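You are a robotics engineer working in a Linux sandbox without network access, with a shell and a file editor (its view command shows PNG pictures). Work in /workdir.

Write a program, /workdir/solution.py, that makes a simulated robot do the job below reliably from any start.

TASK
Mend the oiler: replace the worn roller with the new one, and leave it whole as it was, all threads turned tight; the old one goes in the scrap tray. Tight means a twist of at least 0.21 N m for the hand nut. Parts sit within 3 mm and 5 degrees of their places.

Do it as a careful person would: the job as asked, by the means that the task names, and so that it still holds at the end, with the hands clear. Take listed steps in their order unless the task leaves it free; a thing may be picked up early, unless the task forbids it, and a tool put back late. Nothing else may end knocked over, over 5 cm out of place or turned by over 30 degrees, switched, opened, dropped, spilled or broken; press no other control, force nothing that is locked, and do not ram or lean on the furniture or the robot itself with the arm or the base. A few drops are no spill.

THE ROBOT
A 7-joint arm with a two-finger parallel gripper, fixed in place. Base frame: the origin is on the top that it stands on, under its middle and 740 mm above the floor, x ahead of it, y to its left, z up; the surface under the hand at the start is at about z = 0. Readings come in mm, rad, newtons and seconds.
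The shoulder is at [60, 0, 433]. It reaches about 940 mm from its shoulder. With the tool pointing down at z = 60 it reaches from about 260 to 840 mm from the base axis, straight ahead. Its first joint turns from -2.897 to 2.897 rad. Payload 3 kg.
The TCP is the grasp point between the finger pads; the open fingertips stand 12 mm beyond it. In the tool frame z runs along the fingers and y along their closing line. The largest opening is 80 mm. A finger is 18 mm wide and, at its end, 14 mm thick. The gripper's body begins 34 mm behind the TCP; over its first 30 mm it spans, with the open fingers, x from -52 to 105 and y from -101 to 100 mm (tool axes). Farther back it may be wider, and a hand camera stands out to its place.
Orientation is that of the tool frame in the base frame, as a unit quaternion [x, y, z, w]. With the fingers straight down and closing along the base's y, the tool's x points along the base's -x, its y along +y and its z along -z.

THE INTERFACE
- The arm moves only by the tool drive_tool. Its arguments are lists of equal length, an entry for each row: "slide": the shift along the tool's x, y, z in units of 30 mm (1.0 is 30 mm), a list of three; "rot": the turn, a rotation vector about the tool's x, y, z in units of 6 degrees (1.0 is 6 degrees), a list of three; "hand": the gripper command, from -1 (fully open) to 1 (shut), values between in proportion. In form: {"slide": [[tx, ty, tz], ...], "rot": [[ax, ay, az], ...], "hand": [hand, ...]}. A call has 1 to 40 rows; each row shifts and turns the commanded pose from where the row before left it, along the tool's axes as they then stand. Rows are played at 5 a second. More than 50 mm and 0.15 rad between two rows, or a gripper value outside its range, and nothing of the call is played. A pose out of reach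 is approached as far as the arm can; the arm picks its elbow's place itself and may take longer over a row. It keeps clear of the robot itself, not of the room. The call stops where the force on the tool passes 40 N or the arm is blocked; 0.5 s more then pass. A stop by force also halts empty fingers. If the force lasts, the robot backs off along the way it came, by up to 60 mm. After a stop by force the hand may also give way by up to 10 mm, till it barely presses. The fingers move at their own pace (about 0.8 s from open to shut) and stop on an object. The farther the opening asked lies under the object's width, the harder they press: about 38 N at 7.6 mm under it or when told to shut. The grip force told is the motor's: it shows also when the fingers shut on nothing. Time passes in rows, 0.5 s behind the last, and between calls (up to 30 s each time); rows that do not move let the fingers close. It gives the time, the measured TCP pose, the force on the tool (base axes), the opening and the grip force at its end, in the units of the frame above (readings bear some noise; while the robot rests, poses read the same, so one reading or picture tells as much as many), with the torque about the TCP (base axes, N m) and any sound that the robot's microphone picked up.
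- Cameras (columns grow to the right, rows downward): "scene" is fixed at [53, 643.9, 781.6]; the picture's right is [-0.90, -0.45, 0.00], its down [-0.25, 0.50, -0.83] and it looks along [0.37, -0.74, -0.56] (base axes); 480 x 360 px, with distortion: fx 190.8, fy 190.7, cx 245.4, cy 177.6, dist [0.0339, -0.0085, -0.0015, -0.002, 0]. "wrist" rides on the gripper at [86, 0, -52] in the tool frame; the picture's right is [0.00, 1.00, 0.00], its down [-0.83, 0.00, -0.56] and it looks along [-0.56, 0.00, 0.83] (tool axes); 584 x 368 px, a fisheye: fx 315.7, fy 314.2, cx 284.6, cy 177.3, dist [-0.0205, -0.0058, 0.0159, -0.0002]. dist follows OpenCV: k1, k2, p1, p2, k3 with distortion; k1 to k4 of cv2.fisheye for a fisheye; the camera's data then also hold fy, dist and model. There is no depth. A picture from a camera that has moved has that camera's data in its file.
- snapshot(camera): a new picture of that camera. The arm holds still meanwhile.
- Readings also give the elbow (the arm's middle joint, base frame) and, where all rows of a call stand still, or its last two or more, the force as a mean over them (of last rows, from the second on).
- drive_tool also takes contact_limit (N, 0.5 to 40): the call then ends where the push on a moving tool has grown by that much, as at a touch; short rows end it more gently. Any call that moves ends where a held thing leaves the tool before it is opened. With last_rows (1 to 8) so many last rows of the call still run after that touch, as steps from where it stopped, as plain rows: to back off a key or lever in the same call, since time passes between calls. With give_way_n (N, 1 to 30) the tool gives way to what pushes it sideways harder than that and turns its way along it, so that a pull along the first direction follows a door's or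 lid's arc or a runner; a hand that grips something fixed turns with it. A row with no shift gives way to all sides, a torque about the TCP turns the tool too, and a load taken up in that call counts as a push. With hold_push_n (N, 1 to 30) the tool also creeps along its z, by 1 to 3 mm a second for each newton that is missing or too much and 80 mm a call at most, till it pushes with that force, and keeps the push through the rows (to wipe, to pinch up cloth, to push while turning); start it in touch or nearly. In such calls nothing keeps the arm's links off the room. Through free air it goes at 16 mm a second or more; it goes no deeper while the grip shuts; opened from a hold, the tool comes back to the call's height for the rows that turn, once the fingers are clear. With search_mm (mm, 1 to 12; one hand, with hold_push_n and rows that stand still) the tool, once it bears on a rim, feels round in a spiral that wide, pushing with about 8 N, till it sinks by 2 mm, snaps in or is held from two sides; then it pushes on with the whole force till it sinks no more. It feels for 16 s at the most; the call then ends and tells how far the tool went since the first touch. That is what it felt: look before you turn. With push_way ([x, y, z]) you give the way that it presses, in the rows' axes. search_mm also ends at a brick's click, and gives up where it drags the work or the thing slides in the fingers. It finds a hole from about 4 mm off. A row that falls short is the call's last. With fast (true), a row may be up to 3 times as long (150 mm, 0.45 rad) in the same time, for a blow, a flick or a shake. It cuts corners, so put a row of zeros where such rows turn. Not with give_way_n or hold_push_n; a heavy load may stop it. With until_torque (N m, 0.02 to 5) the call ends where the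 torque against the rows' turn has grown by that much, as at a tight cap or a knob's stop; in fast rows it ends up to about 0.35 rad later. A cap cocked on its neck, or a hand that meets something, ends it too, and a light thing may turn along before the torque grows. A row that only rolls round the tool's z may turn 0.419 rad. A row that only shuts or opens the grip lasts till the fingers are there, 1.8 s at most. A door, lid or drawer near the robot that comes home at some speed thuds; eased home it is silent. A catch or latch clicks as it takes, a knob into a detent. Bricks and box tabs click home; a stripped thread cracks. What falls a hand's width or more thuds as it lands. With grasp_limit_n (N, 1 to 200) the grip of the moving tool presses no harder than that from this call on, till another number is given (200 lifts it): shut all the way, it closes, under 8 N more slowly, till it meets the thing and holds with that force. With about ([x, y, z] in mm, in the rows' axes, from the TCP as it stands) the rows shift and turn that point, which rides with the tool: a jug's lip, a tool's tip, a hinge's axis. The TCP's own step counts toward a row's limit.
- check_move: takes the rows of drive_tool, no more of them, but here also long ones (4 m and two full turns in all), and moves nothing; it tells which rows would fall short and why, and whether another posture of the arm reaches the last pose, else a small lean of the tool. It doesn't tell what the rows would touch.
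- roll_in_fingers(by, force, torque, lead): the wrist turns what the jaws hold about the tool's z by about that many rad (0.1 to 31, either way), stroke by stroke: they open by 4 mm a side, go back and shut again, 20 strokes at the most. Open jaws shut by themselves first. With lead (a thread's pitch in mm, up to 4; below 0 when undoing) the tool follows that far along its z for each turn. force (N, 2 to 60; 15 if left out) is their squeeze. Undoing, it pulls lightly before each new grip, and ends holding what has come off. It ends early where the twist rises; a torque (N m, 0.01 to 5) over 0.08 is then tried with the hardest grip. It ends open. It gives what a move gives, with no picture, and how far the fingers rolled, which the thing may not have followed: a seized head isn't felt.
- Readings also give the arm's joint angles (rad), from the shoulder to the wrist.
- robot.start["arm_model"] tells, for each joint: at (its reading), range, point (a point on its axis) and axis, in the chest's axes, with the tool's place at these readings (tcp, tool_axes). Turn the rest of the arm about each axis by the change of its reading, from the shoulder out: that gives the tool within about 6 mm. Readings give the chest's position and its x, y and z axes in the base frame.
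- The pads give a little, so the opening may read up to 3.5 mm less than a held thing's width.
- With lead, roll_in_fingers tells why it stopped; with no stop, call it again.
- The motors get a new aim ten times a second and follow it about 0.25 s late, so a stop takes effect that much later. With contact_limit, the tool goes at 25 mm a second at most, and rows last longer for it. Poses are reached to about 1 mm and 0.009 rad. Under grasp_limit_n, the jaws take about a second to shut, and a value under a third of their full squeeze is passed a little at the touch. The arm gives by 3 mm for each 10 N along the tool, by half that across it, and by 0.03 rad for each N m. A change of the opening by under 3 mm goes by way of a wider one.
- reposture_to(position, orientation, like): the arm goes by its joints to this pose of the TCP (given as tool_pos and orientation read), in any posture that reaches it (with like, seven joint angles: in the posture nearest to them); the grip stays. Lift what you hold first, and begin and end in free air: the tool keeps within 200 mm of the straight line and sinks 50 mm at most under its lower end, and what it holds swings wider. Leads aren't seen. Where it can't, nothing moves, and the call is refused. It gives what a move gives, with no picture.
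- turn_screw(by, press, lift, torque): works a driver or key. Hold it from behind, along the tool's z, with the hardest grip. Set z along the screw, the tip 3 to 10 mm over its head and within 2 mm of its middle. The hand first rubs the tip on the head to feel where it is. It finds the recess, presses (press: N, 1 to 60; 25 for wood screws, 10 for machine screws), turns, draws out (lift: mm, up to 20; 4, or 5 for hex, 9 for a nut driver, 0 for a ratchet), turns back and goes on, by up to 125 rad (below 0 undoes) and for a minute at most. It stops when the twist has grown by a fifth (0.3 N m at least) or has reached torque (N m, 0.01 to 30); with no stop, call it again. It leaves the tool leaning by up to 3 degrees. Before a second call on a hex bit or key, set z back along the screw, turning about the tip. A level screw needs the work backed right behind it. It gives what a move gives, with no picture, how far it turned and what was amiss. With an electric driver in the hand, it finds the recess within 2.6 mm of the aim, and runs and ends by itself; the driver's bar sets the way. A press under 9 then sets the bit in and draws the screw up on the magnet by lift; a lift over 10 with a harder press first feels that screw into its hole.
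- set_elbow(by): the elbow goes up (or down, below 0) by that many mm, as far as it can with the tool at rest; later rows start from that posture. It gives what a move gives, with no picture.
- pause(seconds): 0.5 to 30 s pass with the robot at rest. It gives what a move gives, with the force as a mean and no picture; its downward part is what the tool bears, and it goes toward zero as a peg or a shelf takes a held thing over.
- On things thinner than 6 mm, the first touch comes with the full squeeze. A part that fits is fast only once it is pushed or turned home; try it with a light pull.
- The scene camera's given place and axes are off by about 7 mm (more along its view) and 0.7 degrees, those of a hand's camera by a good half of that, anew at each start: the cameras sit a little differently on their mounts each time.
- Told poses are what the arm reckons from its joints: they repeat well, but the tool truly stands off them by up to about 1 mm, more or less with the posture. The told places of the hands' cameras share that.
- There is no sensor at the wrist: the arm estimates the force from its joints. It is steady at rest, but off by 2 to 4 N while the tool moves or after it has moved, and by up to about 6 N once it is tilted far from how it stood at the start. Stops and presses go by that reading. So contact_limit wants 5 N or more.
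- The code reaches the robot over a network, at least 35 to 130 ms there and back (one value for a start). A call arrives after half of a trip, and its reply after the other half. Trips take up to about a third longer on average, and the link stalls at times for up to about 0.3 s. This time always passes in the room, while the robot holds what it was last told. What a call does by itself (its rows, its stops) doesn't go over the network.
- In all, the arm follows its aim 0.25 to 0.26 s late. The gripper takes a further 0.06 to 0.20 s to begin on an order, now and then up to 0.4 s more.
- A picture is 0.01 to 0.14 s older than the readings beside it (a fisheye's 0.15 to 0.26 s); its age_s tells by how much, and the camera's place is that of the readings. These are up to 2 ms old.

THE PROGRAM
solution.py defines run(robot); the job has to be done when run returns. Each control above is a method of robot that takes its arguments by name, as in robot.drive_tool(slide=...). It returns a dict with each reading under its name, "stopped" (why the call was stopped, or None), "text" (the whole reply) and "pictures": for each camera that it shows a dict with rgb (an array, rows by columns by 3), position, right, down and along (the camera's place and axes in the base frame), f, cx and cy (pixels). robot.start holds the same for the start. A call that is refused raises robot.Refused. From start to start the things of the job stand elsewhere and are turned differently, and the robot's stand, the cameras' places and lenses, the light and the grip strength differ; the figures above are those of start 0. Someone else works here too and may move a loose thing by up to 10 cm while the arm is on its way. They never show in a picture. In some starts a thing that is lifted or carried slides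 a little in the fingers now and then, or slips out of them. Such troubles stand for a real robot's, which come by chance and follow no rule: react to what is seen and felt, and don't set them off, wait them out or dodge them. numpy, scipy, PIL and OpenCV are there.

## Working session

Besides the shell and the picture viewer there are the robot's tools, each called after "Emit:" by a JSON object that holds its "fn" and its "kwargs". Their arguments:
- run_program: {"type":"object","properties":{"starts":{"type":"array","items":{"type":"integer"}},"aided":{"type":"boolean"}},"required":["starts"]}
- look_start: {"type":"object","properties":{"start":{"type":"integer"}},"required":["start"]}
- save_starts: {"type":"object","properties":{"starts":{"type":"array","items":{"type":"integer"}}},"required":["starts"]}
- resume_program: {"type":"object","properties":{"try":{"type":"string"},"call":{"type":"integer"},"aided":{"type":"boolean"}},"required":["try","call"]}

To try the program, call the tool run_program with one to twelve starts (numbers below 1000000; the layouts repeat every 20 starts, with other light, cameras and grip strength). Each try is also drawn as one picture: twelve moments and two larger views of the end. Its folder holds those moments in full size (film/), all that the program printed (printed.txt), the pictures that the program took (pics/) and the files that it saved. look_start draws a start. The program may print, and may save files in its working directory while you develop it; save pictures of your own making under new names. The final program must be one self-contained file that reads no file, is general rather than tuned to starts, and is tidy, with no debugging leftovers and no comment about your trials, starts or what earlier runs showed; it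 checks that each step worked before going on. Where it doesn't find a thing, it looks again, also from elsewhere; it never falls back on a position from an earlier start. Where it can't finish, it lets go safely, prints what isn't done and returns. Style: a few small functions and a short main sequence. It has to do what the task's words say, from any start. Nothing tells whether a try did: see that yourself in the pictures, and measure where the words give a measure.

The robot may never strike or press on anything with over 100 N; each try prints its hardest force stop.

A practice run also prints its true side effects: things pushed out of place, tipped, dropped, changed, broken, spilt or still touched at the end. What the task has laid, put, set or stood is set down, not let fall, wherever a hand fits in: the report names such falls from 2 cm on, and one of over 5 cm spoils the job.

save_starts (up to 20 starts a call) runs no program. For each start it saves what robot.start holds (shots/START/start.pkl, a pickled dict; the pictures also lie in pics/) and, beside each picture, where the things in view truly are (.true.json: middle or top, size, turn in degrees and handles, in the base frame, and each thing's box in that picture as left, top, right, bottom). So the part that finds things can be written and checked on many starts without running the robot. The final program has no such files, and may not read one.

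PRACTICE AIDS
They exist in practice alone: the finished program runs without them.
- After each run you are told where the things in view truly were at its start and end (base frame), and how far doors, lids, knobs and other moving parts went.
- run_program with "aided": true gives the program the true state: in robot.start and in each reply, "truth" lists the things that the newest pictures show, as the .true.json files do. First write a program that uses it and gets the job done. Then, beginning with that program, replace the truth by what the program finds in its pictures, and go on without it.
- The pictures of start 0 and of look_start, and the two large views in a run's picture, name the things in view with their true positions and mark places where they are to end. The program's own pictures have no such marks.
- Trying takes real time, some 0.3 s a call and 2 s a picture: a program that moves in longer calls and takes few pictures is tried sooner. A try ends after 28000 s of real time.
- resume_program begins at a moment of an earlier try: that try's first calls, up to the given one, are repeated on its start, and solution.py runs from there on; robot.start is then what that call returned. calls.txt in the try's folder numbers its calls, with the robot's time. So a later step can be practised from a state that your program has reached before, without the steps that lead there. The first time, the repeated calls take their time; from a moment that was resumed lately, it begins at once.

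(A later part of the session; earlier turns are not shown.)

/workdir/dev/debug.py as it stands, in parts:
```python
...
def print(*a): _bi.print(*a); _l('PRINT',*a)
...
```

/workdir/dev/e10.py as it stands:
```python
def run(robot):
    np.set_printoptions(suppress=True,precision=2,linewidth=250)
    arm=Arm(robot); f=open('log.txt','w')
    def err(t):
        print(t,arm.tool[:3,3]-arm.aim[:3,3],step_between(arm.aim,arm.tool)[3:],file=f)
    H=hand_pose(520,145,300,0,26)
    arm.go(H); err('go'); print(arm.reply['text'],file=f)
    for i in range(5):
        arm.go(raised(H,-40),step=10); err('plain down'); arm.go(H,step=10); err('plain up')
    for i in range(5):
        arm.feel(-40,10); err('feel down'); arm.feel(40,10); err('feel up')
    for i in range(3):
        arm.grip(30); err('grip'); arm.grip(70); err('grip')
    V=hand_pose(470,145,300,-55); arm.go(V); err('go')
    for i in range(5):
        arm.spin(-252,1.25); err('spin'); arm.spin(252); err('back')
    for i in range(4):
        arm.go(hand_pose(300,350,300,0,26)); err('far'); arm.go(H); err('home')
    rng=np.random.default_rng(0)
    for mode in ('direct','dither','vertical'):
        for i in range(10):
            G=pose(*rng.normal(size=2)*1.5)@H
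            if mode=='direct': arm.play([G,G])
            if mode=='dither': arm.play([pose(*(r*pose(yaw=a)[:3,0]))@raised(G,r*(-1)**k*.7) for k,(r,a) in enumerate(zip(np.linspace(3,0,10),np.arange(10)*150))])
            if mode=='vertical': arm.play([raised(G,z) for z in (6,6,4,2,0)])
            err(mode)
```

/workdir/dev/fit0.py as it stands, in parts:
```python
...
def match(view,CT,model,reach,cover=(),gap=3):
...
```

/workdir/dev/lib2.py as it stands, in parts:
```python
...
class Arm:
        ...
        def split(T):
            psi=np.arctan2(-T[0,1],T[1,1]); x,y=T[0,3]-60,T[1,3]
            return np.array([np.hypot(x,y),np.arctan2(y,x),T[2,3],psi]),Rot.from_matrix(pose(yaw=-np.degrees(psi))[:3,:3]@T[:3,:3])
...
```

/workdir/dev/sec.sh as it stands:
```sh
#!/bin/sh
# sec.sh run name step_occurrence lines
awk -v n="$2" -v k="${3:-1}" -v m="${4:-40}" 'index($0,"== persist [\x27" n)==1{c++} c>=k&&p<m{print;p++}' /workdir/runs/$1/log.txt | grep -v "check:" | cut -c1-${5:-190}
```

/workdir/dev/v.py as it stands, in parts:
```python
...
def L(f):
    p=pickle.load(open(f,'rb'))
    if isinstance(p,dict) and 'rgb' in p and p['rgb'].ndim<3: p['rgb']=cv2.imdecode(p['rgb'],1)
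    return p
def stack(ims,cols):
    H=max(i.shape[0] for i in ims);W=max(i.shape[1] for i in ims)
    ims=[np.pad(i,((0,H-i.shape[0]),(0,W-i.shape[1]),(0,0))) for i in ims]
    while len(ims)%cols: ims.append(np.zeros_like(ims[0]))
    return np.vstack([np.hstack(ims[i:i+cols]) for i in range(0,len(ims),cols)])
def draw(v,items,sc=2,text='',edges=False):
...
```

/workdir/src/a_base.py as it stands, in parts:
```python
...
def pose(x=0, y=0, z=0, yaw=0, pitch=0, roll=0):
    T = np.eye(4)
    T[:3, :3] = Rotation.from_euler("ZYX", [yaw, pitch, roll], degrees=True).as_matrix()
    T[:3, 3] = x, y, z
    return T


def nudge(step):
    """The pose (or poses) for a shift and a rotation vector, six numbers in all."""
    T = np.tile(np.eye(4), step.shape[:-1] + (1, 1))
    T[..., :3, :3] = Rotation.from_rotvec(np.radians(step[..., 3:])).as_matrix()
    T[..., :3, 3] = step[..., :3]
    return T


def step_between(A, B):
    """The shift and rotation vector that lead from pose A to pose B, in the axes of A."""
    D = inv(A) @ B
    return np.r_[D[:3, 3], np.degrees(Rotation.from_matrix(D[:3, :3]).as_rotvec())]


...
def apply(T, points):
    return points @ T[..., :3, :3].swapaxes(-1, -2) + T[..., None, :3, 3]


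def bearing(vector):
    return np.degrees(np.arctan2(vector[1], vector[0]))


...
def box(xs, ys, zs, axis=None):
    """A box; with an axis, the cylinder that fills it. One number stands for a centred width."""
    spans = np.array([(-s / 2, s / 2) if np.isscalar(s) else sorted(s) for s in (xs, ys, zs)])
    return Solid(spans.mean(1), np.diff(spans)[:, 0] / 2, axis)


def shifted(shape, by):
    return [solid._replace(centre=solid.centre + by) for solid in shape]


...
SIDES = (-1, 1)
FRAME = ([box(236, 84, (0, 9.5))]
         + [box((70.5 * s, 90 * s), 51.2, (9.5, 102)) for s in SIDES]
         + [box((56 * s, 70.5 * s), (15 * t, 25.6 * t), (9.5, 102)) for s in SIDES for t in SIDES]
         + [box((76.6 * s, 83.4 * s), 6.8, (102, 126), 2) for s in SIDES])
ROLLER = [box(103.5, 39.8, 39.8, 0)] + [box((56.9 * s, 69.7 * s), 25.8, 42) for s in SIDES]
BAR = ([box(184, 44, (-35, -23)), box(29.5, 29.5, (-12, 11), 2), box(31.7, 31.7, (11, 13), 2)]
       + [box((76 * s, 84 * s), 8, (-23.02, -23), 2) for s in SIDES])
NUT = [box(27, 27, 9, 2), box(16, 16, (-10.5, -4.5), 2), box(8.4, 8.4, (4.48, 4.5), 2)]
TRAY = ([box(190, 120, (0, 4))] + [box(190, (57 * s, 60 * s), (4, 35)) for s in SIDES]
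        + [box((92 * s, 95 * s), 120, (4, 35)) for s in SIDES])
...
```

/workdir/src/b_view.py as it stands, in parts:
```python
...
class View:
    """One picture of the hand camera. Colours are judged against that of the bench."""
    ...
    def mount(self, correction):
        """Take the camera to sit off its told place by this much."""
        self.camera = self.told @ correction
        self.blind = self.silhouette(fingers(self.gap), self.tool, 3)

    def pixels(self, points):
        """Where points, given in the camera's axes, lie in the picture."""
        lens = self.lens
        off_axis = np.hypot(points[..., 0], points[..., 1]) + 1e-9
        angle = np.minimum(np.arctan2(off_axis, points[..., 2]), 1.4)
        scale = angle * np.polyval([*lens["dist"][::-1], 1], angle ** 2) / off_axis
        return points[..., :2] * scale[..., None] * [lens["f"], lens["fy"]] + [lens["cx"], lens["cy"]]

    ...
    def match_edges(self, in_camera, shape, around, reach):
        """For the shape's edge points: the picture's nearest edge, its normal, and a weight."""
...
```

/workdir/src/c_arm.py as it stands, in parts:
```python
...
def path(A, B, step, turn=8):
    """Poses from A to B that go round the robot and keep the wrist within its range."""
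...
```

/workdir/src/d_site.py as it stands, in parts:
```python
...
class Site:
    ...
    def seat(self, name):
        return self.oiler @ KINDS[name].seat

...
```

```bash
cd /workdir && cat $(ls -d runs/013*)/log.txt | cut -c1-400
```

```text
go [-0.1  0.4  0.7] [-0.28  0.02 -0.3 ]
clock: 1.4
tool_pos: [519.9, 145.4, 300.7]
orientation: [-0.002, 0.974, 0.003, -0.225]
wrist_force: [-1.1, -1.2, 0.6]
torque: [0.28, -0.14, -0.15]
finger_gap: 80.0
finger_force: 0.0
joint angles: [0.251, 0.223, 0.01, 2.087, 0.12, 1.271, 0.195]
elbow: [206.0, 38.0, 723.2]
joints allow a turn about the tool's z of: [1.92, -3.84]
chest position: [-0.0, 0.2, 432.9]
chest axes: [[1.0, 0.0, 0.0], [0.0, 1.0, 0.0], [0.0, 0.0, 1.0]]
plain down [ 0.3 -0.1 -0.1] [-0.15 -0.12 -0.39]
plain up [ 0.3 -0.3  0.6] [-0.17 -0.23 -0.27]
plain down [ 0.3 -0.1  0.3] [-0.15 -0.12 -0.39]
plain up [-0.2  0.   0.3] [-0.17 -0.12 -0.27]
plain down [0.3 0.  0.5] [-0.15 -0.12 -0.39]
plain up [ 0.1 -0.2  0. ] [-0.17 -0.12 -0.27]
plain down [ 0.1 -0.1  0.4] [-0.15 -0.12 -0.39]
plain up [-0.7 -0.3  0.1] [-0.17 -0.12 -0.27]
plain down [-0.1 -0.2 -0.1] [-0.15 -0.12 -0.39]
plain up [ 0.  -0.2 -0.1] [-0.17 -0.12 -0.27]
feel down [-0.2  0.1  0.4] [-0.15 -0.12 -0.39]
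feel up [ 0.  -0.1  0.6] [-0.15 -0.12 -0.39]
feel down [0.7 0.  0.4] [-0.15 -0.12 -0.39]
feel up [-0.2  0.   0.1] [-0.17 -0.12 -0.27]
feel down [0.6 0.1 0.1] [-0.15 -0.12 -0.39]
feel up [-0.1  0.  -0.4] [-0.15 -0.12 -0.39]
feel down [ 0.3  0.1 -0.2] [-0.15 -0.12 -0.39]
feel up [0.1 0.1 0. ] [-0.15 -0.12 -0.39]
feel down [0.3 0.2 0.3] [-0.15 -0.12 -0.39]
feel up [-0.4 -0.1 -0.2] [-0.15 -0.12 -0.39]
grip [ 0.1 -0.2 -0.2] [ 0.16 -0.12 -0.2 ]
grip [ 0.1 -0.2 -0.2] [ 0.16 -0.12 -0.2 ]
grip [ 0.1 -0.1 -0.3] [ 0.16 -0.12 -0.2 ]
grip [ 0.1 -0.2 -0.3] [ 0.16 -0.12 -0.2 ]
grip [ 0.1 -0.1 -0.3] [ 0.16 -0.12 -0.2 ]
grip [ 0.1 -0.1 -0.4] [ 0.16 -0.12 -0.2 ]
go [ 0.7 -0.3  0.7] [ 0.1  -0.05  0.18]
spin [-0.2   0.4   0.12] [-0.23 -0.03 -0.25]
back [ 0.4  -0.1   0.82] [ 0.15 -0.21  0.44]
spin [-0.1   0.2   0.45] [-0.11 -0.02 -0.38]
back [0.1  0.3  0.05] [-0.   -0.26  0.54]
spin [0.4  0.   1.07] [ 0.13 -0.1  -0.61]
back [ 0.2  -0.8   0.48] [-0.15 -0.05  0.44]
spin [0.2 0.3 1. ] [ 0.11  0.02 -0.14]
back [ 0.3 -0.2  1. ] [-0.2   0.11  0.18]
spin [ 0.3  -0.3   1.12] [ 0.11  0.02 -0.38]
back [ 0.6  -0.6   1.62] [ 0.1  -0.31  0.28]
far [0.3 0.  1.6] [ 0.03  0.13 -0.11]
home [0.2 0.7 1.7] [-0.11  0.13 -0.03]
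far [ 0.6 -0.4  1.5] [-0.14  0.24  0.09]
home [-0.1 -0.1  1.6] [-0.11  0.13 -0.03]
far [1.1 0.  1.4] [-0.11  0.13 -0.03]
home [ 1.  -0.7  1.8] [-0.25  0.24  0.06]
far [ 0.1 -0.5  1.2] [0.09 0.02 0.14]
home [-0.1  1.1  1.1] [-0.11  0.13 -0.03]
direct [-0.29 -0.    1.1 ] [-0.11  0.13 -0.03]
direct [ 0.04 -0.36  1.4 ] [-0.11  0.13 -0.03]
direct [ 0.8  -0.54  1.1 ] [-0.11  0.13 -0.03]
direct [ 0.54 -0.22  1.1 ] [-0.11  0.13 -0.03]
direct [ 0.06 -0.2   0.8 ] [-0.11  0.13 -0.03]
direct [0.53 0.04 1.2 ] [-0.11  0.13 -0.03]
direct [ 0.49 -0.37  2.  ] [-0.11  0.13 -0.03]
direct [ 0.47 -0.6   2.1 ] [-0.11  0.13 -0.03]
direct [ 0.52 -0.33  1.9 ] [-0.11  0.13 -0.03]
direct [ 0.18 -0.56  2.  ] [-0.11  0.13 -0.03]
dither [0.59 0.05 1.5 ] [-0.11  0.13 -0.03]
dither [ 0.4  -0.23  1.7 ] [-0.11  0.13 -0.03]
dither [-0.06 -0.44  1.7 ] [-0.11  0.13 -0.03]
dither [-0.28 -0.62  1.3 ] [-0.11  0.13 -0.03]
dither [ 0.19 -0.73  1.8 ] [-0.11  0.13 -0.03]
dither [ 0.31 -0.39  1.7 ] [-0.11  0.13 -0.03]
dither [ 0.54 -1.01  1.4 ] [-0.11  0.13 -0.03]
dither [ 0.48 -0.83  1.5 ] [-0.11  0.13 -0.03]
dither [-0.12 -1.11  1.2 ] [-0.11  0.13 -0.03]
dither [-0.08 -1.24  1.7 ] [-0.11  0.13 -0.03]
vertical [-0.41 -1.17  0.8 ] [-0.11  0.24 -0.03]
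vertical [ 0.28 -1.47  1.2 ] [-0.11  0.24 -0.03]
vertical [-0.1  -1.13  1.  ] [-0.11  0.24 -0.03]
vertical [ 0.71 -1.34  1.4 ] [-0.11  0.13 -0.03]
vertical [ 0.3  -1.37  1.2 ] [-0.11  0.24 -0.03]
vertical [ 0.06 -1.69  0.8 ] [-0.11  0.24 -0.03]
vertical [ 0.31 -1.48  1.5 ] [-0.11  0.24 -0.03]
vertical [ 0.13 -1.49  0.6 ] [-0.11  0.24 -0.03]
vertical [ 0.36 -1.24  0.5 ] [-0.14  0.13  0.09]
vertical [ 0.68 -1.51  1.2 ] [-0.11  0.24 -0.03]
```

```bash
cd /workdir && cat > dev/t8.py <<'E'
import re,io
from v import *
st=L('/workdir/shots/7/start.pkl')
meas=np.array([[float(x) for x in re.findall(r'-?\d+\.?\d*',l.split('[')[1])] for l in open('/workdir/runs/013_start7/log.txt') if re.match(r'(go|plain|feel|grip|spin|back|far|home|direct|dither|vertical) ',l)])
src=open('/workdir/dev/e10.py').read().replace("open('log.txt','w')","io.StringIO()").replace("print(t,arm.tool[:3,3]-arm.aim[:3,3],","E.append(arm.tool[:3,3]-arm.aim[:3,3]); print(t,")
exec(src)
class R:
    def __init__(s,h): s.h=h; s.start=st; s.T=pose(*st['tool_pos']); s.T[:3,:3]=Rotation.from_quat(st['orientation']).as_matrix()
    def drive_tool(s,slide,rot,hand,**k):
        for a,b in zip(np.array(slide),np.array(rot)):
            if s.h=='A3': a=a.round(3); b=b.round(3)
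            if s.h=='A2': a=a.round(2); b=b.round(2)
            a=a*30
            if s.h=='Amm': a=a.round(1)
            s.T=s.T@nudge(np.r_[a,b*6])
            if s.h=='B': s.T[:3,3]=s.T[:3,3].round(1)
        if s.h=='C': s.T[:3,3]=s.T[:3,3].round(1)
        return dict(tool_pos=s.T[:3,3],orientation=Rotation.from_matrix(s.T[:3,:3]).as_quat(),finger_gap=80,stopped=None,text='')
for h in('none','A3','A2','Amm','B','C'):
    E=[]; run(R(h)); E=np.array(E); print(h,'resid sd',(meas-E).std(0),'mean',(meas-E).mean(0),'end',E[-1],E[40])
E
cd dev && python3 t8.py
```

```text
none resid sd [0.33 0.55 0.7 ] mean [ 0.21 -0.34  0.83] end [-0. -0.  0.] [-0.  0.  0.]
A3 resid sd [0.35 0.46 0.53] mean [ 0.28 -0.3   0.57] end [-0.42 -0.28  0.48] [-0.02  0.04  0.45]
A2 resid sd [0.54 0.59 2.22] mean [-0.09  0.07  2.55] end [ 1.48 -0.47 -2.31] [ 0.22 -0.66 -3.71]
Amm resid sd [0.31 0.3  0.33] mean [ 0.11 -0.    0.1 ] end [ 0.42 -1.13  0.77] [ 0.07 -0.22  1.34]
B resid sd [0.54 0.31 0.37] mean [-0.17 -0.07  0.19] end [ 1.38 -1.01  1.1 ] [ 0.2 -0.1  1.1]
C resid sd [0.33 0.56 0.66] mean [ 0.18 -0.37  0.77] end [0.18 0.09 0.1 ] [0.  0.  0.1]
```

```bash
cd /workdir && for s in 0 2 4 5 7 14; do echo "start $s: $(grep "== persist\|== enter\|== line_up\|== take\|PRINT" runs/012_start$s/log.txt | awk '/persist/{printf "| %s%s ",$3,substr($4,1,1)} /== enter/{printf "E"} /line_up/{printf "l"} /== take/{printf "T"} /PRINT/{printf "!"}')"; done; dev/sec.sh 012_start9 "oil bar" 1 30 | grep "locate\|PIC\|#1[34]" | head -12; dev/sec.sh 012_start14 "first nut" 2 900 170 | grep -B14 -A3 -m1 "slipped"; dev/sec.sh 012_start14 "second nut" 2 900 200 | grep -A14 -m1 "== tighten"
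```

```text
start 0: | ['firstn | ['secondn | ['oilb T| ['pressurer T| ['wornr T!| ['newr T!T!T!T!T!!
start 2: | ['firstn | ['secondn | ['oilb T| ['pressurer T| ['wornr T| ['newr TTEl| ['pressurer TEl| ['oilb TEl| ['secondn TElllllll!Elllllll!Elllllll!Elllllll!El| ['firstn TElllllll!Elllllll!Elllllll!
start 4: | ['firstn | ['secondn | ['oilb T!| ['pressurer T| ['wornr T| ['newr TEl| ['pressurer TEl!El!El!El!El!!
start 5: | ['firstn | ['secondn | ['oilb T| ['pressurer T| ['wornr T| ['newr TTEl!Ell!El!El!El!!
start 7: | ['firstn | ['secondn | ['oilb T| ['pressurer T| ['wornr T| ['newr TEl!El!El!El!El!!
start 14: | ['firstn | ['secondn | ['oilb T| ['pressurer T| ['wornr T| ['newr TEll!Ellll| ['pressurer TElll!Ell| ['oilb TEl| ['secondn TElllllll| ['firstn TElllllll!Elllllll!Elll!T!!
 229.5 #134 drive n13 [245.4, 397.2, 178.2] F [0.5, 0.6, 0.3] Tz 0.07 gap 45.4 0.0   
 230.5 #135 drive n1 [245.4, 397.3, 178.3] F [0.3, 0.5, 0.3] Tz 0.08 gap 53.4 0.0   
 232.3 #136 drive n6 10 [245.7, 398.0, 149.8] F [1.0, 0.9, 0.3] Tz 0.02 gap 53.4 0.0   
 233.1 #137 drive n1 [245.5, 398.0, 150.3] F [1.0, 1.0, 0.4] Tz 0.01 gap 53.4 0.0   
 233.9 #138 drive n1 [244.5, 398.7, 150.2] F [1.0, 1.0, 0.4] Tz 0.01 gap 53.4 0.0   
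 234.7 #139 drive n1 [245.2, 399.1, 150.3] F [1.0, 0.8, 0.2] Tz 0.03 gap 53.4 0.1   
 235.9 #140 drive n3 10 [244.9, 399.3, 138.4] F [0.9, 1.8, 0.6] Tz 0.06 gap 53.4 0.0   
 237.4 #141 drive n1 [244.9, 399.1, 137.9] F [1.1, 1.1, 1.0] Tz 0.01 gap 29.8 45.0   
 239.4 #142 drive n7 20 [245.6, 398.9, 169.3] F [0.6, 1.1, -3.3] Tz -0.2 gap 29.8 44.8   
       PIC 15
       locate BAR [245.34 399.96 166.84  90.13   0.26  -0.04] moved [ 1.12  0.4  -0.16 -0.03  0.1   0.04] q 0.79
 243.4 #145 drive n11 [85.7, 298.0, 84.0] F [2.5, 5.4, 0.5] Tz 0.08 gap 29.8 44.8   
       INHAND first nut [-5.01  0.52 -4.98  0.89  5.43  0.08] oil [-85.57   0.96 135.67  -0.03   2.48   0.87] truth [([370.0, 195.0, 129.0], -105.0, 0), ([530.0, 195.0, 1
       locate oiler [449.77 195.92   0.45   0.78   0.    -0.06] moved [-0.51  0.59  0.7  -0.06  0.03  0.18] q 0.84
 919.1 #657 drive n2 [369.1, 195.0, 144.5] F [-11.1, 1.8, -25.0] Tz -0.12 gap 26.0 37.8   
 919.9 #658 drive n1 [369.2, 195.0, 144.6] F [-15.7, 5.1, -22.0] Tz -0.16 gap 26.0 37.7   
 920.7 #659 drive n1 [369.2, 195.0, 144.6] F [-18.9, 5.6, -20.9] Tz -0.14 gap 26.0 38.0   
 921.5 #660 drive n1 [370.3, 195.0, 145.4] F [-22.5, 7.7, -17.7] Tz -0.05 gap 26.0 37.7   
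 922.7 #661 drive n6 10 [370.4, 195.1, 145.4] F [-1.2, -1.8, -1.2] Tz -0.05 gap 26.0 37.8 stopped in row 3: the force on the tool changed by as much as was asked; the com
       PIC 102
       locate NUT [367.33 195.21 133.31   1.32   1.18  -0.09] moved [ 1.34 -0.15 -3.22  0.22  0.09  0.  ] q 0.9
       INHAND first nut [-3.97  0.42 -8.32  1.1   5.52  0.07] oil [-82.88   0.76 133.61   0.71   1.21  -0.1 ] truth [([370.0, 195.0, 129.0], -104.0, 0), ([530.0, 195.0, 1
 924.4 #663 drive n2 25 [370.3, 195.1, 145.7] F [0.4, -1.3, 0.2] Tz -0.08 gap 26.0 37.9 stopped in row 2: the force on the tool changed by as much as was asked; the comma
== line_up [] real 1044
 925.2 #664 drive n1 [373.8, 194.5, 153.2] F [0.6, -1.8, -1.5] Tz -0.04 gap 5.5 0.0   
       PIC 103
!! MISHAP in line_up : it slipped out of the fingers
!! MISHAP in enter : it slipped out of the fingers
PRINT The first nut: it slipped out of the fingers.
== recover ['first nut'] real 1047
== tighten [] real 741
 725.6 #490 roll_ n0 9 25 1.25 0.38 [529.3, 194.7, 125.5] F [-1.0, -0.3, 1.0] Tz -0.02 gap 42.6 0.0 the twist at the wrist rose to the torque asked for  ['fingers rolled: 3.805']
 764.8 #491 roll_ n0 9 25 1.25 0.38 [529.0, 194.7, 127.4] F [0.5, -1.4, -0.3] Tz -0.04 gap 42.1 0.2 the twist at the wrist rose to the torque asked for  ['fingers rolled: 5.271']
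 766.6 #492 drive n6 15 [529.3, 194.9, 157.3] F [0.2, 0.0, -1.1] Tz -0.07 gap 42.1 0.1   
== is_seated ['second nut'] real 814
 770.9 #494 drive n18 [528.5, 221.5, 237.4] F [-1.9, 1.0, 0.4] Tz 0.07 gap 42.1 0.0   
       PIC 68
       locate NUT [529.78 195.52 124.47   0.61  -0.08  -0.24] moved [-0.44 -0.65  0.18 -0.24 -0.04  0.  ] q 0.91
   SEATED True
== persist ['first nut'] real 818
== take ['first nut'] real 818
 776.6 #498 drive n22 [451.5, 34.9, 83.6] F [-0.8, -0.9, 1.7] Tz -0.04 gap 42.1 0.0   
 777.6 #499 drive n1 [451.2, 35.8, 83.6] F [-0.5, -1.7, 1.7] Tz -0.01 gap 51.1 0.1   
       PIC 69
       locate NUT [453.66  36.47  10.46   0.6    0.14  -0.01] moved [ 1.69  1.11 -0.04 -0.01  0.14 -0.01] q 0.94
```

```bash
cd /workdir && cat > dev/fits.py <<'E'
# fits.py run scale cols pic pic ...   (draws the fits made in those pictures)
from v import *
SH={'ROLLER':ROLLER,'BAR':BAR,'NUT':NUT,'TRAY':TRAY}
def getview(run,n):
    p=L(f'/workdir/runs/{run}/v{n:03d}.pkl'); v=View(p,p['gap'],p['T']); v.mount(p['state']['correction']); v.state=p['state']; return v
def asm(v): return sum((shifted(KINDS[n].shape,KINDS[n].seat[:3,3]) for n in v.state['seated']),FRAME)
if __name__=='__main__':
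    sc,cols=float(sys.argv[1]),int(sys.argv[2]); ims=[]
    for a in sys.argv[3:]:
        run,ns=a.split(':'); F=L(f'/workdir/runs/{run}/fits.pkl')
        for n in map(int,ns.split(',')):
            v=getview(run,n); it={f[1]:f for f in F if f[0]==n}
            ims.append(draw(v,[(SH.get(k) or asm(v),f[3]) for k,f in it.items()],sc,f'{run}:{n} '+' '.join(f'{f[4]:.2f}' for f in it.values())))
    cv2.imwrite('/workdir/pics/a.png',stack(ims,cols))
E
cd dev; grep -A1 "PIC" ../runs/012_start9/log.txt | grep -B1 "BAR" | grep PIC | head -3; python3 fits.py 1.4 2 012_start9:13,14 012_start2:39,40
```

```text
       PIC 15
       PIC 16
       PIC 17
```

View /workdir/pics/a.png

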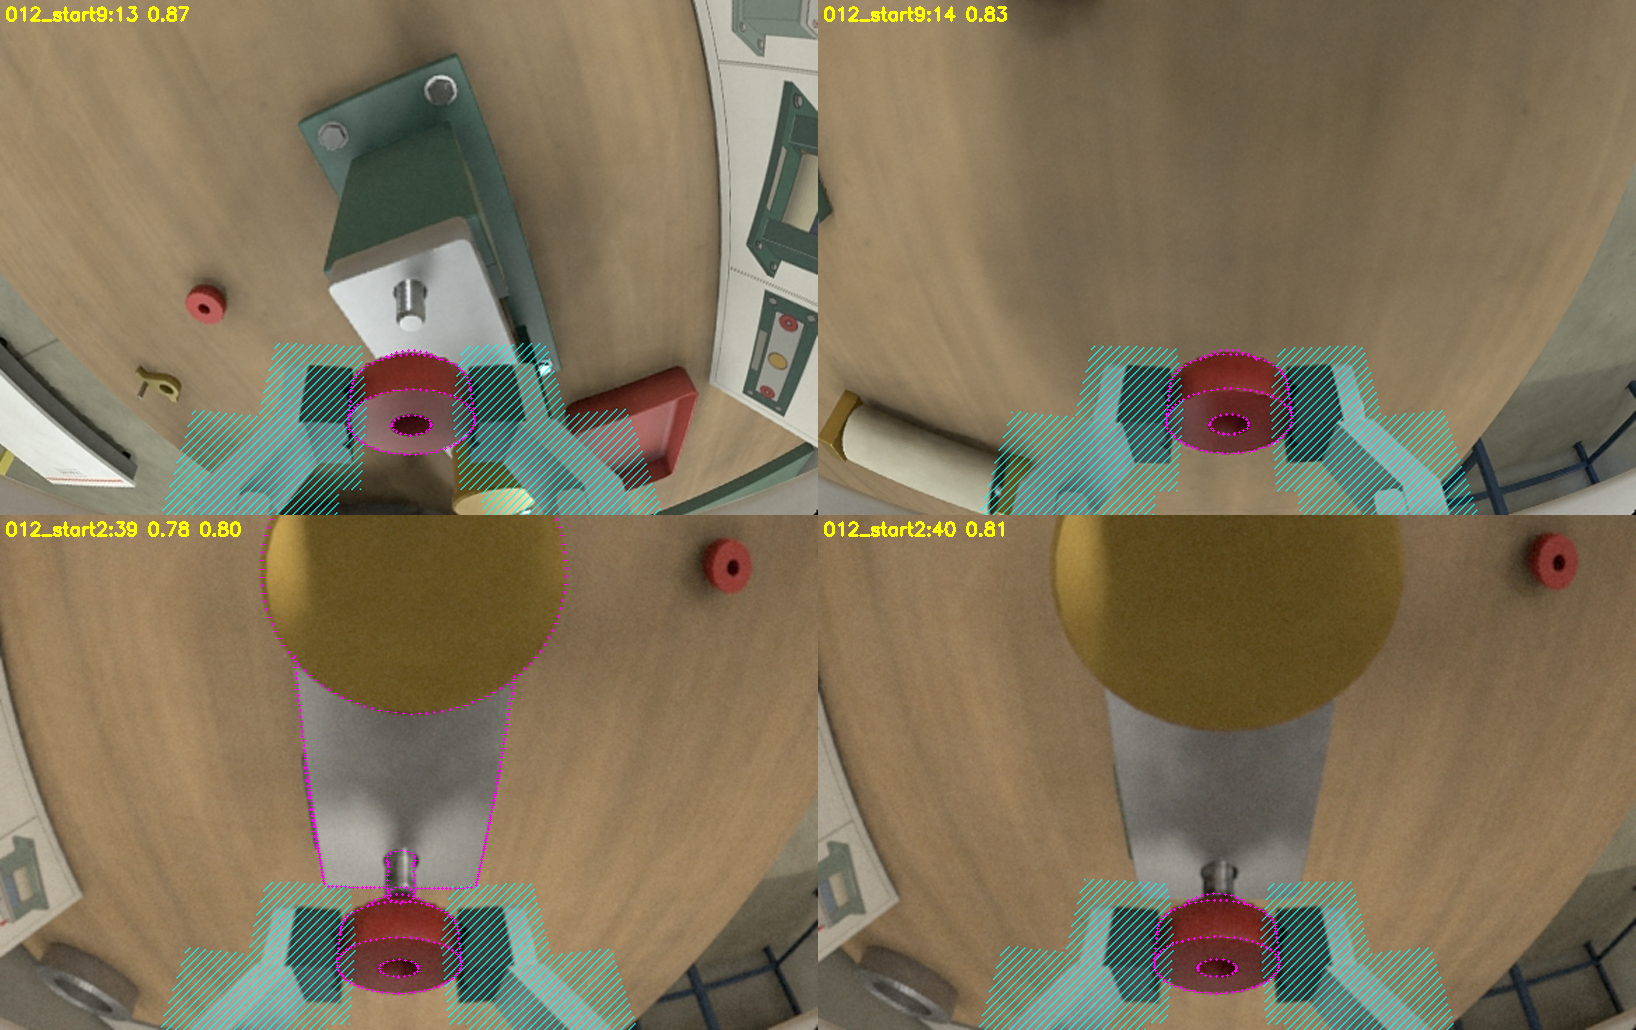

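```bash
cd /workdir/dev; python3 - <<'E'
from fits import *
for run in sorted(glob.glob('../runs/012_*')):
    r=run.split('/')[-1]; F=L(run+'/fits.pkl'); seen=set(); out=[]
    for n,k,g,T,q,sp in F:
        st=L(f'{run}/v{n:03d}.pkl')['state']
        if st['held'] and k!='oiler' and k!='TRAY' and st['held'] not in seen:
            seen.add(st['held']); print(r,n,st['held'],step_between(g,T),round(q,2))
E
python3 fits.py 1.4 2 012_start9:15,16 012_start7:15,17
```

```text
012_start0 9 first nut [-1.93 -0.12 -0.82 -0.22  0.58 -0.  ] 0.84
012_start0 11 second nut [-1.18 -0.09 -0.15 -0.01  1.34 -0.  ] 0.82
012_start0 13 oil bar [ 0.27  0.99 -0.16  0.05  0.19  0.19] 0.8
012_start0 15 pressure roller [ 3.08  0.15 -0.86 -4.39 -5.32  0.2 ] 0.73
012_start0 17 worn roller [ 0.99  0.41 -2.63 -0.05  1.19  0.07] 0.8
012_start14 9 first nut [-1.85 -0.2   0.55 -0.05  0.39 -0.  ] 0.84
012_start14 11 second nut [-1.54  0.11 -0.93 -0.18  1.77  0.  ] 0.82
012_start14 13 oil bar [ 0.19  0.59  0.64  0.3   0.13 -0.13] 0.84
012_start14 15 pressure roller [-0.34  0.11 -2.7  -0.53  0.63  0.21] 0.76
012_start14 17 worn roller [ 0.09  0.21 -1.64 -0.36  0.72 -0.12] 0.83
012_start14 20 new roller [ 0.61  1.97 -2.29 -2.74  4.8  -1.75] 0.7
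012_start2 9 first nut [-2.34  0.15 -0.2   0.04  0.42  0.  ] 0.86
012_start2 11 second nut [-0.81  0.28 -0.8   0.28  0.53  0.01] 0.87
012_start2 13 oil bar [ 0.39  0.05  0.42  0.16 -0.04 -0.09] 0.77
012_start2 15 pressure roller [ 0.11 -0.29 -2.7   0.17  1.35 -0.06] 0.76
012_start2 17 worn roller [ 0.54 -0.44 -2.11  0.14  0.79  0.3 ] 0.79
012_start2 20 new roller [ 0.98 -1.13  2.14 -1.81 -0.84  0.73] 0.56
012_start4 9 first nut [-0.62 -0.31  0.48  0.06  0.45  0.  ] 0.87
012_start4 11 second nut [-0.47  0.22 -1.64 -0.    1.35  0.  ] 0.85
012_start4 13 oil bar [-0.49  0.37 -0.44 -0.08  0.03 -0.05] 0.82
012_start4 15 pressure roller [ 0.01  0.64  0.33 -0.6  -0.55  0.05] 0.79
012_start4 17 worn roller [-0.41  0.35 -1.84 -0.32  0.82 -0.52] 0.82
012_start4 20 new roller [-0.19  1.51  3.72  0.6  -0.81 -0.94] 0.4
012_start5 10 first nut [-2.75  0.08  0.89  0.53  1.08  0.01] 0.82
012_start5 12 second nut [-2.81 -0.05 -0.23  0.03  0.91  0.  ] 0.84
012_start5 14 oil bar [-0.56  0.72 -0.05  0.35 -0.36 -0.02] 0.78
012_start5 16 pressure roller [-0.89 -0.31 -1.2  -0.02  0.21 -0.3 ] 0.74
012_start5 18 worn roller [-0.69 -0.13 -0.34  0.04  0.14 -0.17] 0.82
012_start5 21 new roller [ 0.15  2.01  2.4   3.33 -0.95 -1.16] 0.53
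012_start7 9 first nut [-0.67 -0.17 -0.87 -0.09 -0.22  0.  ] 0.8
012_start7 11 second nut [-1.6  -0.15 -1.77 -0.03  1.2   0.  ] 0.83
012_start7 13 oil bar [ 0.38  0.32 -0.45  0.22  0.07 -0.01] 0.77
012_start7 15 pressure roller [ 2.59 -0.21 -0.69 -0.49 -3.73  0.35] 0.74
012_start7 17 worn roller [ 1.16  0.05 -0.52 -0.17  0.55 -0.4 ] 0.81
012_start7 20 new roller [-3.74  0.67  4.96 -2.14  1.09 -0.42] 0.35
012_start9 11 first nut [-2.59 -0.51  0.24 -0.05  0.78  0.01] 0.88
012_start9 13 second nut [-0.72 -0.04 -0.83  0.15  0.37  0.  ] 0.87
012_start9 15 oil bar [ 1.12  0.4  -0.16 -0.03  0.1   0.04] 0.79
```

View /workdir/pics/a.png

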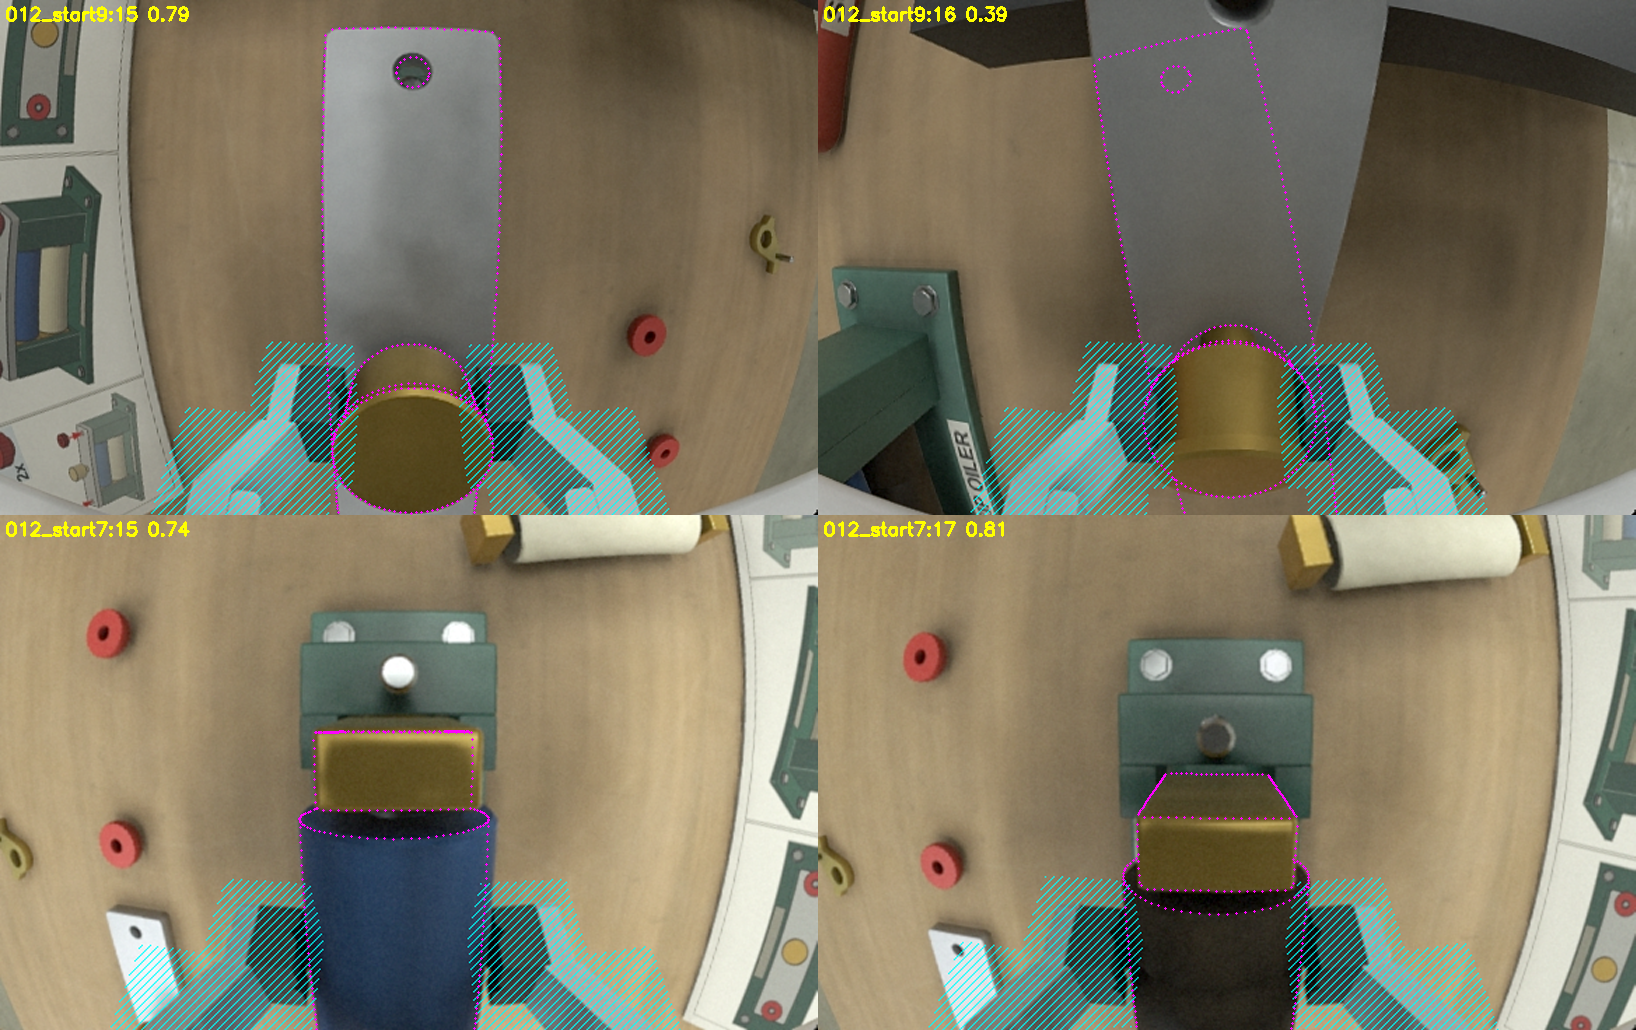

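```bash
cd /workdir; dev/sec.sh 012_start9 "oil bar" 1 32 220 | tail -17; python3 - <<'E'
import sys; sys.path.insert(0,'dev')
from v import *
import cv2
ims=[cv2.imread('runs/012_start9/pics/000_scene.png')]+[L(f'runs/012_start9/v{n:03d}.pkl')['rgb'][...,::-1].copy() for n in (4,17)]
print(sorted(glob.glob('runs/012_start9/film/*'))[-3:])
ims.append(cv2.imread(sorted(glob.glob('runs/012_start9/film/*'))[-3]))
ims=[cv2.resize(i,None,fx=480/i.shape[0],fy=480/i.shape[0]) for i in ims]
cv2.imwrite('pics/a.png',stack(ims,2))
E
```

```text
 243.4 #145 drive n11 [85.7, 298.0, 84.0] F [2.5, 5.4, 0.5] Tz 0.08 gap 29.8 44.8   
       PIC 16
       locate BAR [ 85.46 295.21  80.54  98.55   4.73   0.66] moved [-3.85 -0.02 -1.02  0.24  4.62  8.33] q 0.26
       locate BAR [ 85.5  291.94  84.33 101.72  -9.32   1.02] moved [-7.13 -0.04  2.77  1.88 -9.33 11.59] q 0.39
!! MISHAP in park : it cannot be made out between the fingers
PRINT The oil bar: it cannot be made out between the fingers.
== recover ['oil bar'] real 286
 248.6 #147 drive n19 25 [86.4, 295.8, 174.5] F [0.4, -0.2, -3.8] Tz -0.16 gap 29.8 44.9   
== park [] real 290
 251.1 #149 drive n7 [85.3, 296.7, 83.8] F [1.6, 2.1, -2.2] Tz 0.06 gap 29.8 44.9   
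       PIC 17
       locate BAR [ 85.16 294.23  79.56  98.94   6.15   0.81] moved [-3.56 -0.12 -1.79  0.29  6.36  8.7 ] q 0.26
       locate BAR [ 85.01 290.8   83.41 102.55  -8.98   0.91] moved [-6.97  0.05  2.08  1.84 -8.69 12.41] q 0.38
!! MISHAP in park : it cannot be made out between the fingers
PRINT The oil bar: it cannot be made out between the fingers.
== recover ['oil bar'] real 295
 256.4 #151 drive n19 25 [85.9, 294.2, 174.1] F [0.0, -0.2, -3.9] Tz -0.11 gap 29.8 44.5   
['runs/012_start9/film/09_213s.png', 'runs/012_start9/film/10_251s.png', 'runs/012_start9/film/11_280s.png']
```

View /workdir/pics/a.png

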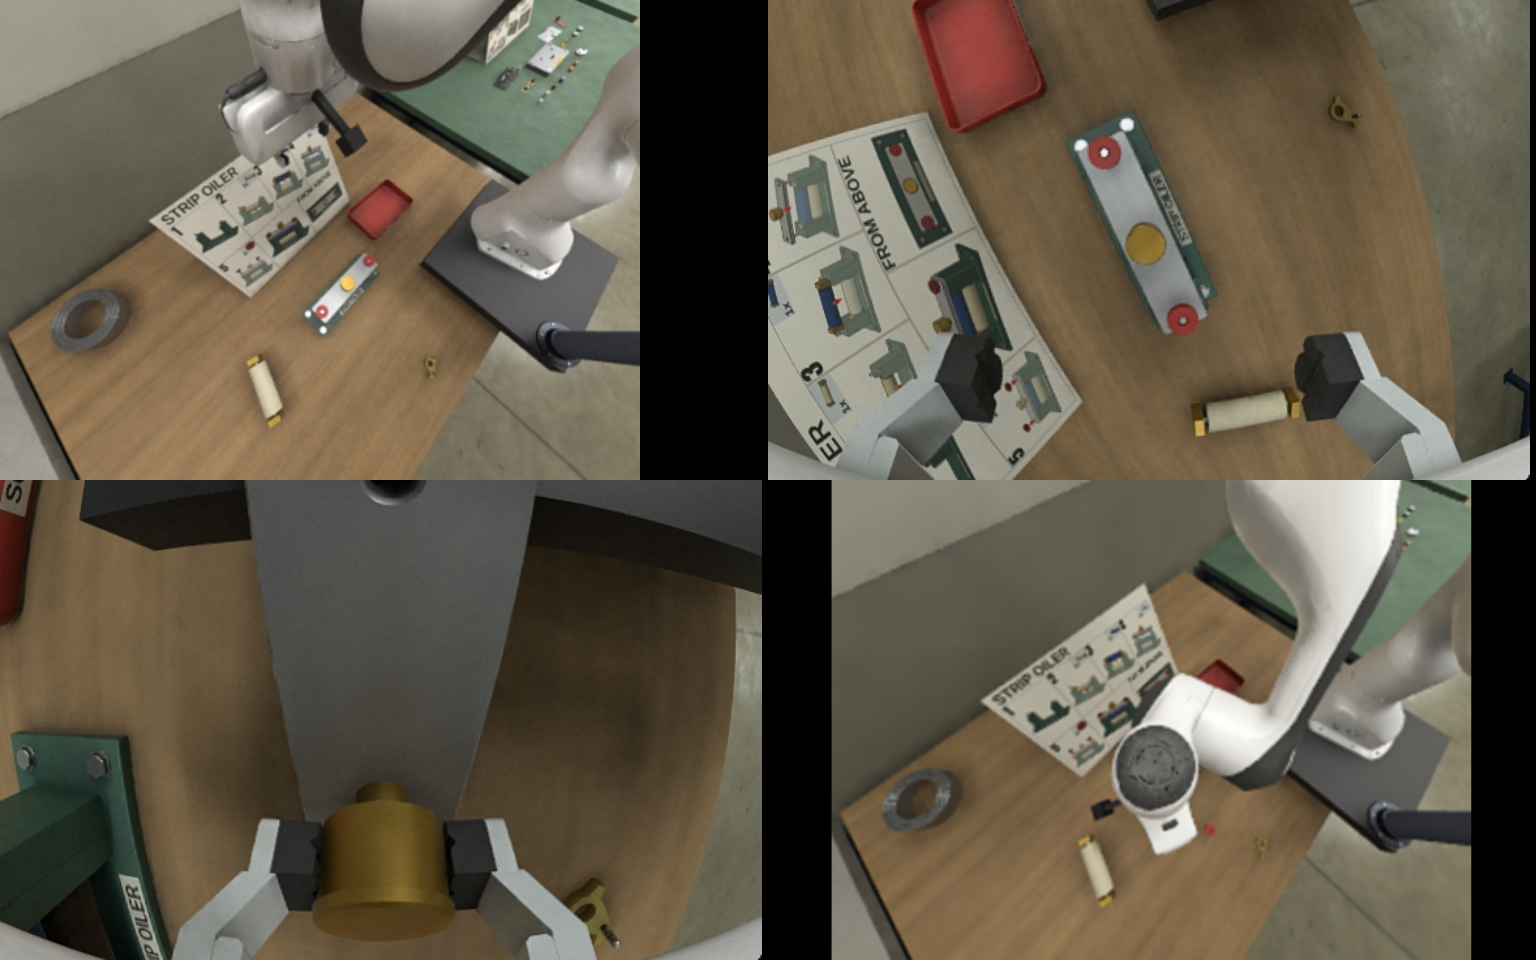

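```bash
cd /workdir/dev; grep -n "search_mm" e*.py | cut -c1-220; grep -h -i "search\|spiral\|first touch" ../runs/008_start7/printed.txt | cut -c1-330 | head -4; cat > t9.py <<'E'
from fits import *
import scipy.sparse as sp, scipy.sparse.linalg as sl
D0=dict(pl=236,pw=84,pz=9.5,po=90,pw2=51.2,pt=102,pi=56,bl=184,bw=44,bz0=102,bz1=114,cd=29.5,cz0=125,cz1=148,ld=31.7,lz=150,nd=27,n0=120,n1=129,bd=16,hd=8.4,rl=103.5,rd=39.8,sx=80,z1=37,z2=79)
def build(d):
    g=type('D',(),d)
    return ([box(g.pl,g.pw,(0,g.pz))]+[box((70.5*s,g.po*s),g.pw2,(g.pz,g.pt)) for s in SIDES]+[box((g.pi*s,70.5*s),(15*t,g.pw2/2*t),(g.pz,g.pt)) for s in SIDES for t in SIDES]
      +[box(g.rl,g.rd,(z-g.rd/2,z+g.rd/2),0) for z in(g.z1,g.z2)]+[box((56.9*s,69.7*s),25.8,(16,100)) for s in SIDES]
      +[box(g.bl,g.bw,(g.bz0,g.bz1)),box(g.cd,g.cd,(g.cz0,g.cz1),2),box(g.ld,g.ld,(g.cz1,g.lz),2)]
      +sum([shifted([box(g.nd,g.nd,(g.n0,g.n1),2),box(g.bd,g.bd,(114,g.n0),2),box(g.hd,g.hd,(g.n1-.02,g.n1),2)],np.array([s*g.sx,0,0])) for s in SIDES],[]))
def tie(P,shape):
    best=np.full(len(P),1e9);idx=np.zeros(len(P),int)
    for i,(c,h,k) in enumerate(shape):
        q=abs(P-c)-h
        if k is not None:
            a=np.arange(3)!=k; r=norm((P-c)[:,a],axis=1)-h[k-1]; e=abs(r)+np.maximum(q[:,k],0)
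        else: e=np.sort(abs(q),1)[:,:2].sum(1)+np.maximum(q,0).sum(1)
        m=e<best-1e-6; best[m]=e[m]; idx[m]=i
    C=np.array([s.centre for s in shape]);H=np.array([s.half for s in shape])
    return idx,(P-C[idx])/H[idx]
def pts(shape,idx,u): return np.array([s.centre for s in shape])[idx]+u*np.array([s.half for s in shape])[idx]
runs=[]
for r in sorted(glob.glob('../runs/011_*')+glob.glob('../runs/012_*')):
    r=r.split('/')[-1]
    if r in('012_start0','012_start2','012_start9','012_start11'): continue
    S=[L(f)['state'] for f in sorted(glob.glob(f'../runs/{r}/v*.pkl'))[:18]]
    k=next(i for i,s in enumerate(S) if not np.allclose(s['correction'],np.eye(4)))
    V=[getview(r,n) for n in range(k-8,k)]
    for v in V: v.smooth=None; v.mount(S[k]['correction'])
    runs.append([r,V,S[k]['correction'],S[k]['oiler']])
keys=list(D0); d=dict(D0); SP=np.array([3,3,6,.6,.6,.6,10,10,.7,.05,.05,3])
for it in range(5):
    shape=build(d); alt=[build({**d,k:d[k]+.05}) for k in keys]; n=len(keys); H=np.zeros((n+12*len(runs),)*2); g=np.zeros(len(H)); tot=[]
    for j,(r,V,fix,O) in enumerate(runs):
        for v in V:
            v.mount(fix); C=inv(v.camera)@O; P,F,N,W=v.match_edges(C,shape,(),2.5); idx,u=tie(P,shape)
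            f=lambda C,P:((v.pixels(apply(C,P))-F)*N).sum(1)
            r0=f(C,P); J=[(f(C,pts(a,idx,u))-r0)/.05 for a in alt]
            for e in np.eye(12)*.01: J.append((f(inv(v.camera@nudge(e[:6]))@O@nudge(e[6:]),P)-r0)/.01)
            J=np.array(J).T; w=W**2/(1+(r0/.5)**2)*.44; I=np.r_[:n,n+12*j:n+12*j+12]
            H[np.ix_(I,I)]+=J.T@(J*w[:,None]); g[I]+=J.T@(w*r0); tot.append(np.median(abs(r0[W>.5])))
        I=np.arange(n+12*j,n+12*j+12); cur=np.r_[step_between(np.eye(4),fix),0,0,O[2,3],0,0,0]; H[I,I]+=1/SP**2; g[I]+=cur/SP**2
    I=np.arange(n); H[I,I]+=1; g[I]+=np.array([d[k]-D0[k] for k in keys])
    for k in('sx','z1','z2'): H[keys.index(k),keys.index(k)]+=1e5
    x=-np.linalg.solve(H,g); d={k:d[k]+x[i] for i,k in enumerate(keys)}
    for j,R in enumerate(runs): e=x[n+12*j:n+12*j+12]; R[2]=R[2]@nudge(e[:6]); R[3]=R[3]@nudge(e[6:])
    print(it,round(np.mean(tot),3),np.array([R[3][2,3] for R in runs]))
print({k:round(float(v),2) for k,v in d.items()})
for R in runs: print(R[0],R[3][:3,3],round(bearing(R[3][:,0]),2))
E
time python3 t9.py
```

```text
e6.py:17:    r=a.take(robot.drive_tool(slide=[[0,0,0]]*2,rot=[[0,0,0]]*2,hand=[1]*2,hold_push_n=8,search_mm=3,push_way=(a.T[:3,:3].T@[0,0,-1]).tolist())); print(r['text']); a.aim=a.T.copy(); a.log('search'); tr(robot.sna
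the tool went since the first touch: [-4.1, -3.0, -14.0]
 317.5 search   [529.1 144.3 117.5] err [0. 0. 0.] [ 0. -0.  0.] F [-0.1, 1.4, -2.4] M [0.06, -0.16, 0.04] gap 39.7 39.2 q [-0.13  0.62  0.39  2.12 -0.2   0.82  0.44] stopped in row 2: it sank and bears again, or is held from t 
0 0.52 [-1.99  0.34  0.62 -0.35 -0.02 -0.83 -0.96 -1.29 -0.53 -0.    0.13  0.49  0.13 -0.35  0.16 -0.07]
1 0.477 [-1.93  0.3   0.69 -0.29  0.01 -0.74 -0.91 -1.24 -0.51  0.04  0.19  0.55  0.16 -0.31  0.22 -0.07]
2 0.461 [-1.91  0.28  0.73 -0.26  0.02 -0.73 -0.88 -1.2  -0.53  0.06  0.15  0.56  0.15 -0.3   0.2  -0.05]
3 0.451 [-1.91  0.25  0.75 -0.27  0.01 -0.72 -0.87 -1.15 -0.51  0.05  0.13  0.55  0.14 -0.32  0.18  0.  ]
4 0.467 [-1.85  0.28  0.75 -0.3   0.01 -0.7  -0.85 -1.15 -0.46  0.03  0.16  0.55  0.15 -0.36  0.21  0.02]
{'pl': 235.49, 'pw': 83.12, 'pz': 8.71, 'po': 89.66, 'pw2': 51.19, 'pt': 100.09, 'pi': 56.02, 'bl': 183.69, 'bw': 43.98, 'bz0': 101.07, 'bz1': 113.48, 'cd': 29.28, 'cz0': 124.84, 'cz1': 148.58, 'ld': 31.52, 'lz': 148.67, 'nd': 27.02, 'n0': 121.01, 'n1': 127.79, 'bd': 16.48, 'hd': 6.7, 'rl': 102.84, 'rd': 40.52, 'sx': 80.0, 'z1': 37.0, 'z2': 79.0}
011_start0 [ 455.58 -180.36   -1.85] -44.97
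011_start10 [245.58 399.14   0.28] 90.03
011_start11 [385.66  38.84   0.75] 44.77
011_start12 [534.12 244.29  -0.3 ] 44.85
011_start13 [ 562.52 -215.6     0.01] -44.91
011_start16 [321.62 455.91  -0.7 ] 44.97
011_start17 [449.67 144.53  -0.85] 0.41
011_start19 [549.76 244.51  -1.15] 0.36
011_start2 [527.2  250.11  -0.46] 45.22
011_start3 [  95.84 -549.37    0.03] -89.73
011_start8 [550.61 245.7    0.16] 0.22
011_start9 [244.94 398.96   0.55] 89.98
012_start14 [450.35 195.44   0.15] 0.42
012_start4 [500.33 244.62  -0.36] 0.03
012_start5 [ 491.83 -215.82    0.21] -45.09
012_start7 [549.93 145.38   0.02] 0.23
real	0m14.491s
user	0m25.560s
sys	0m0.591s
```

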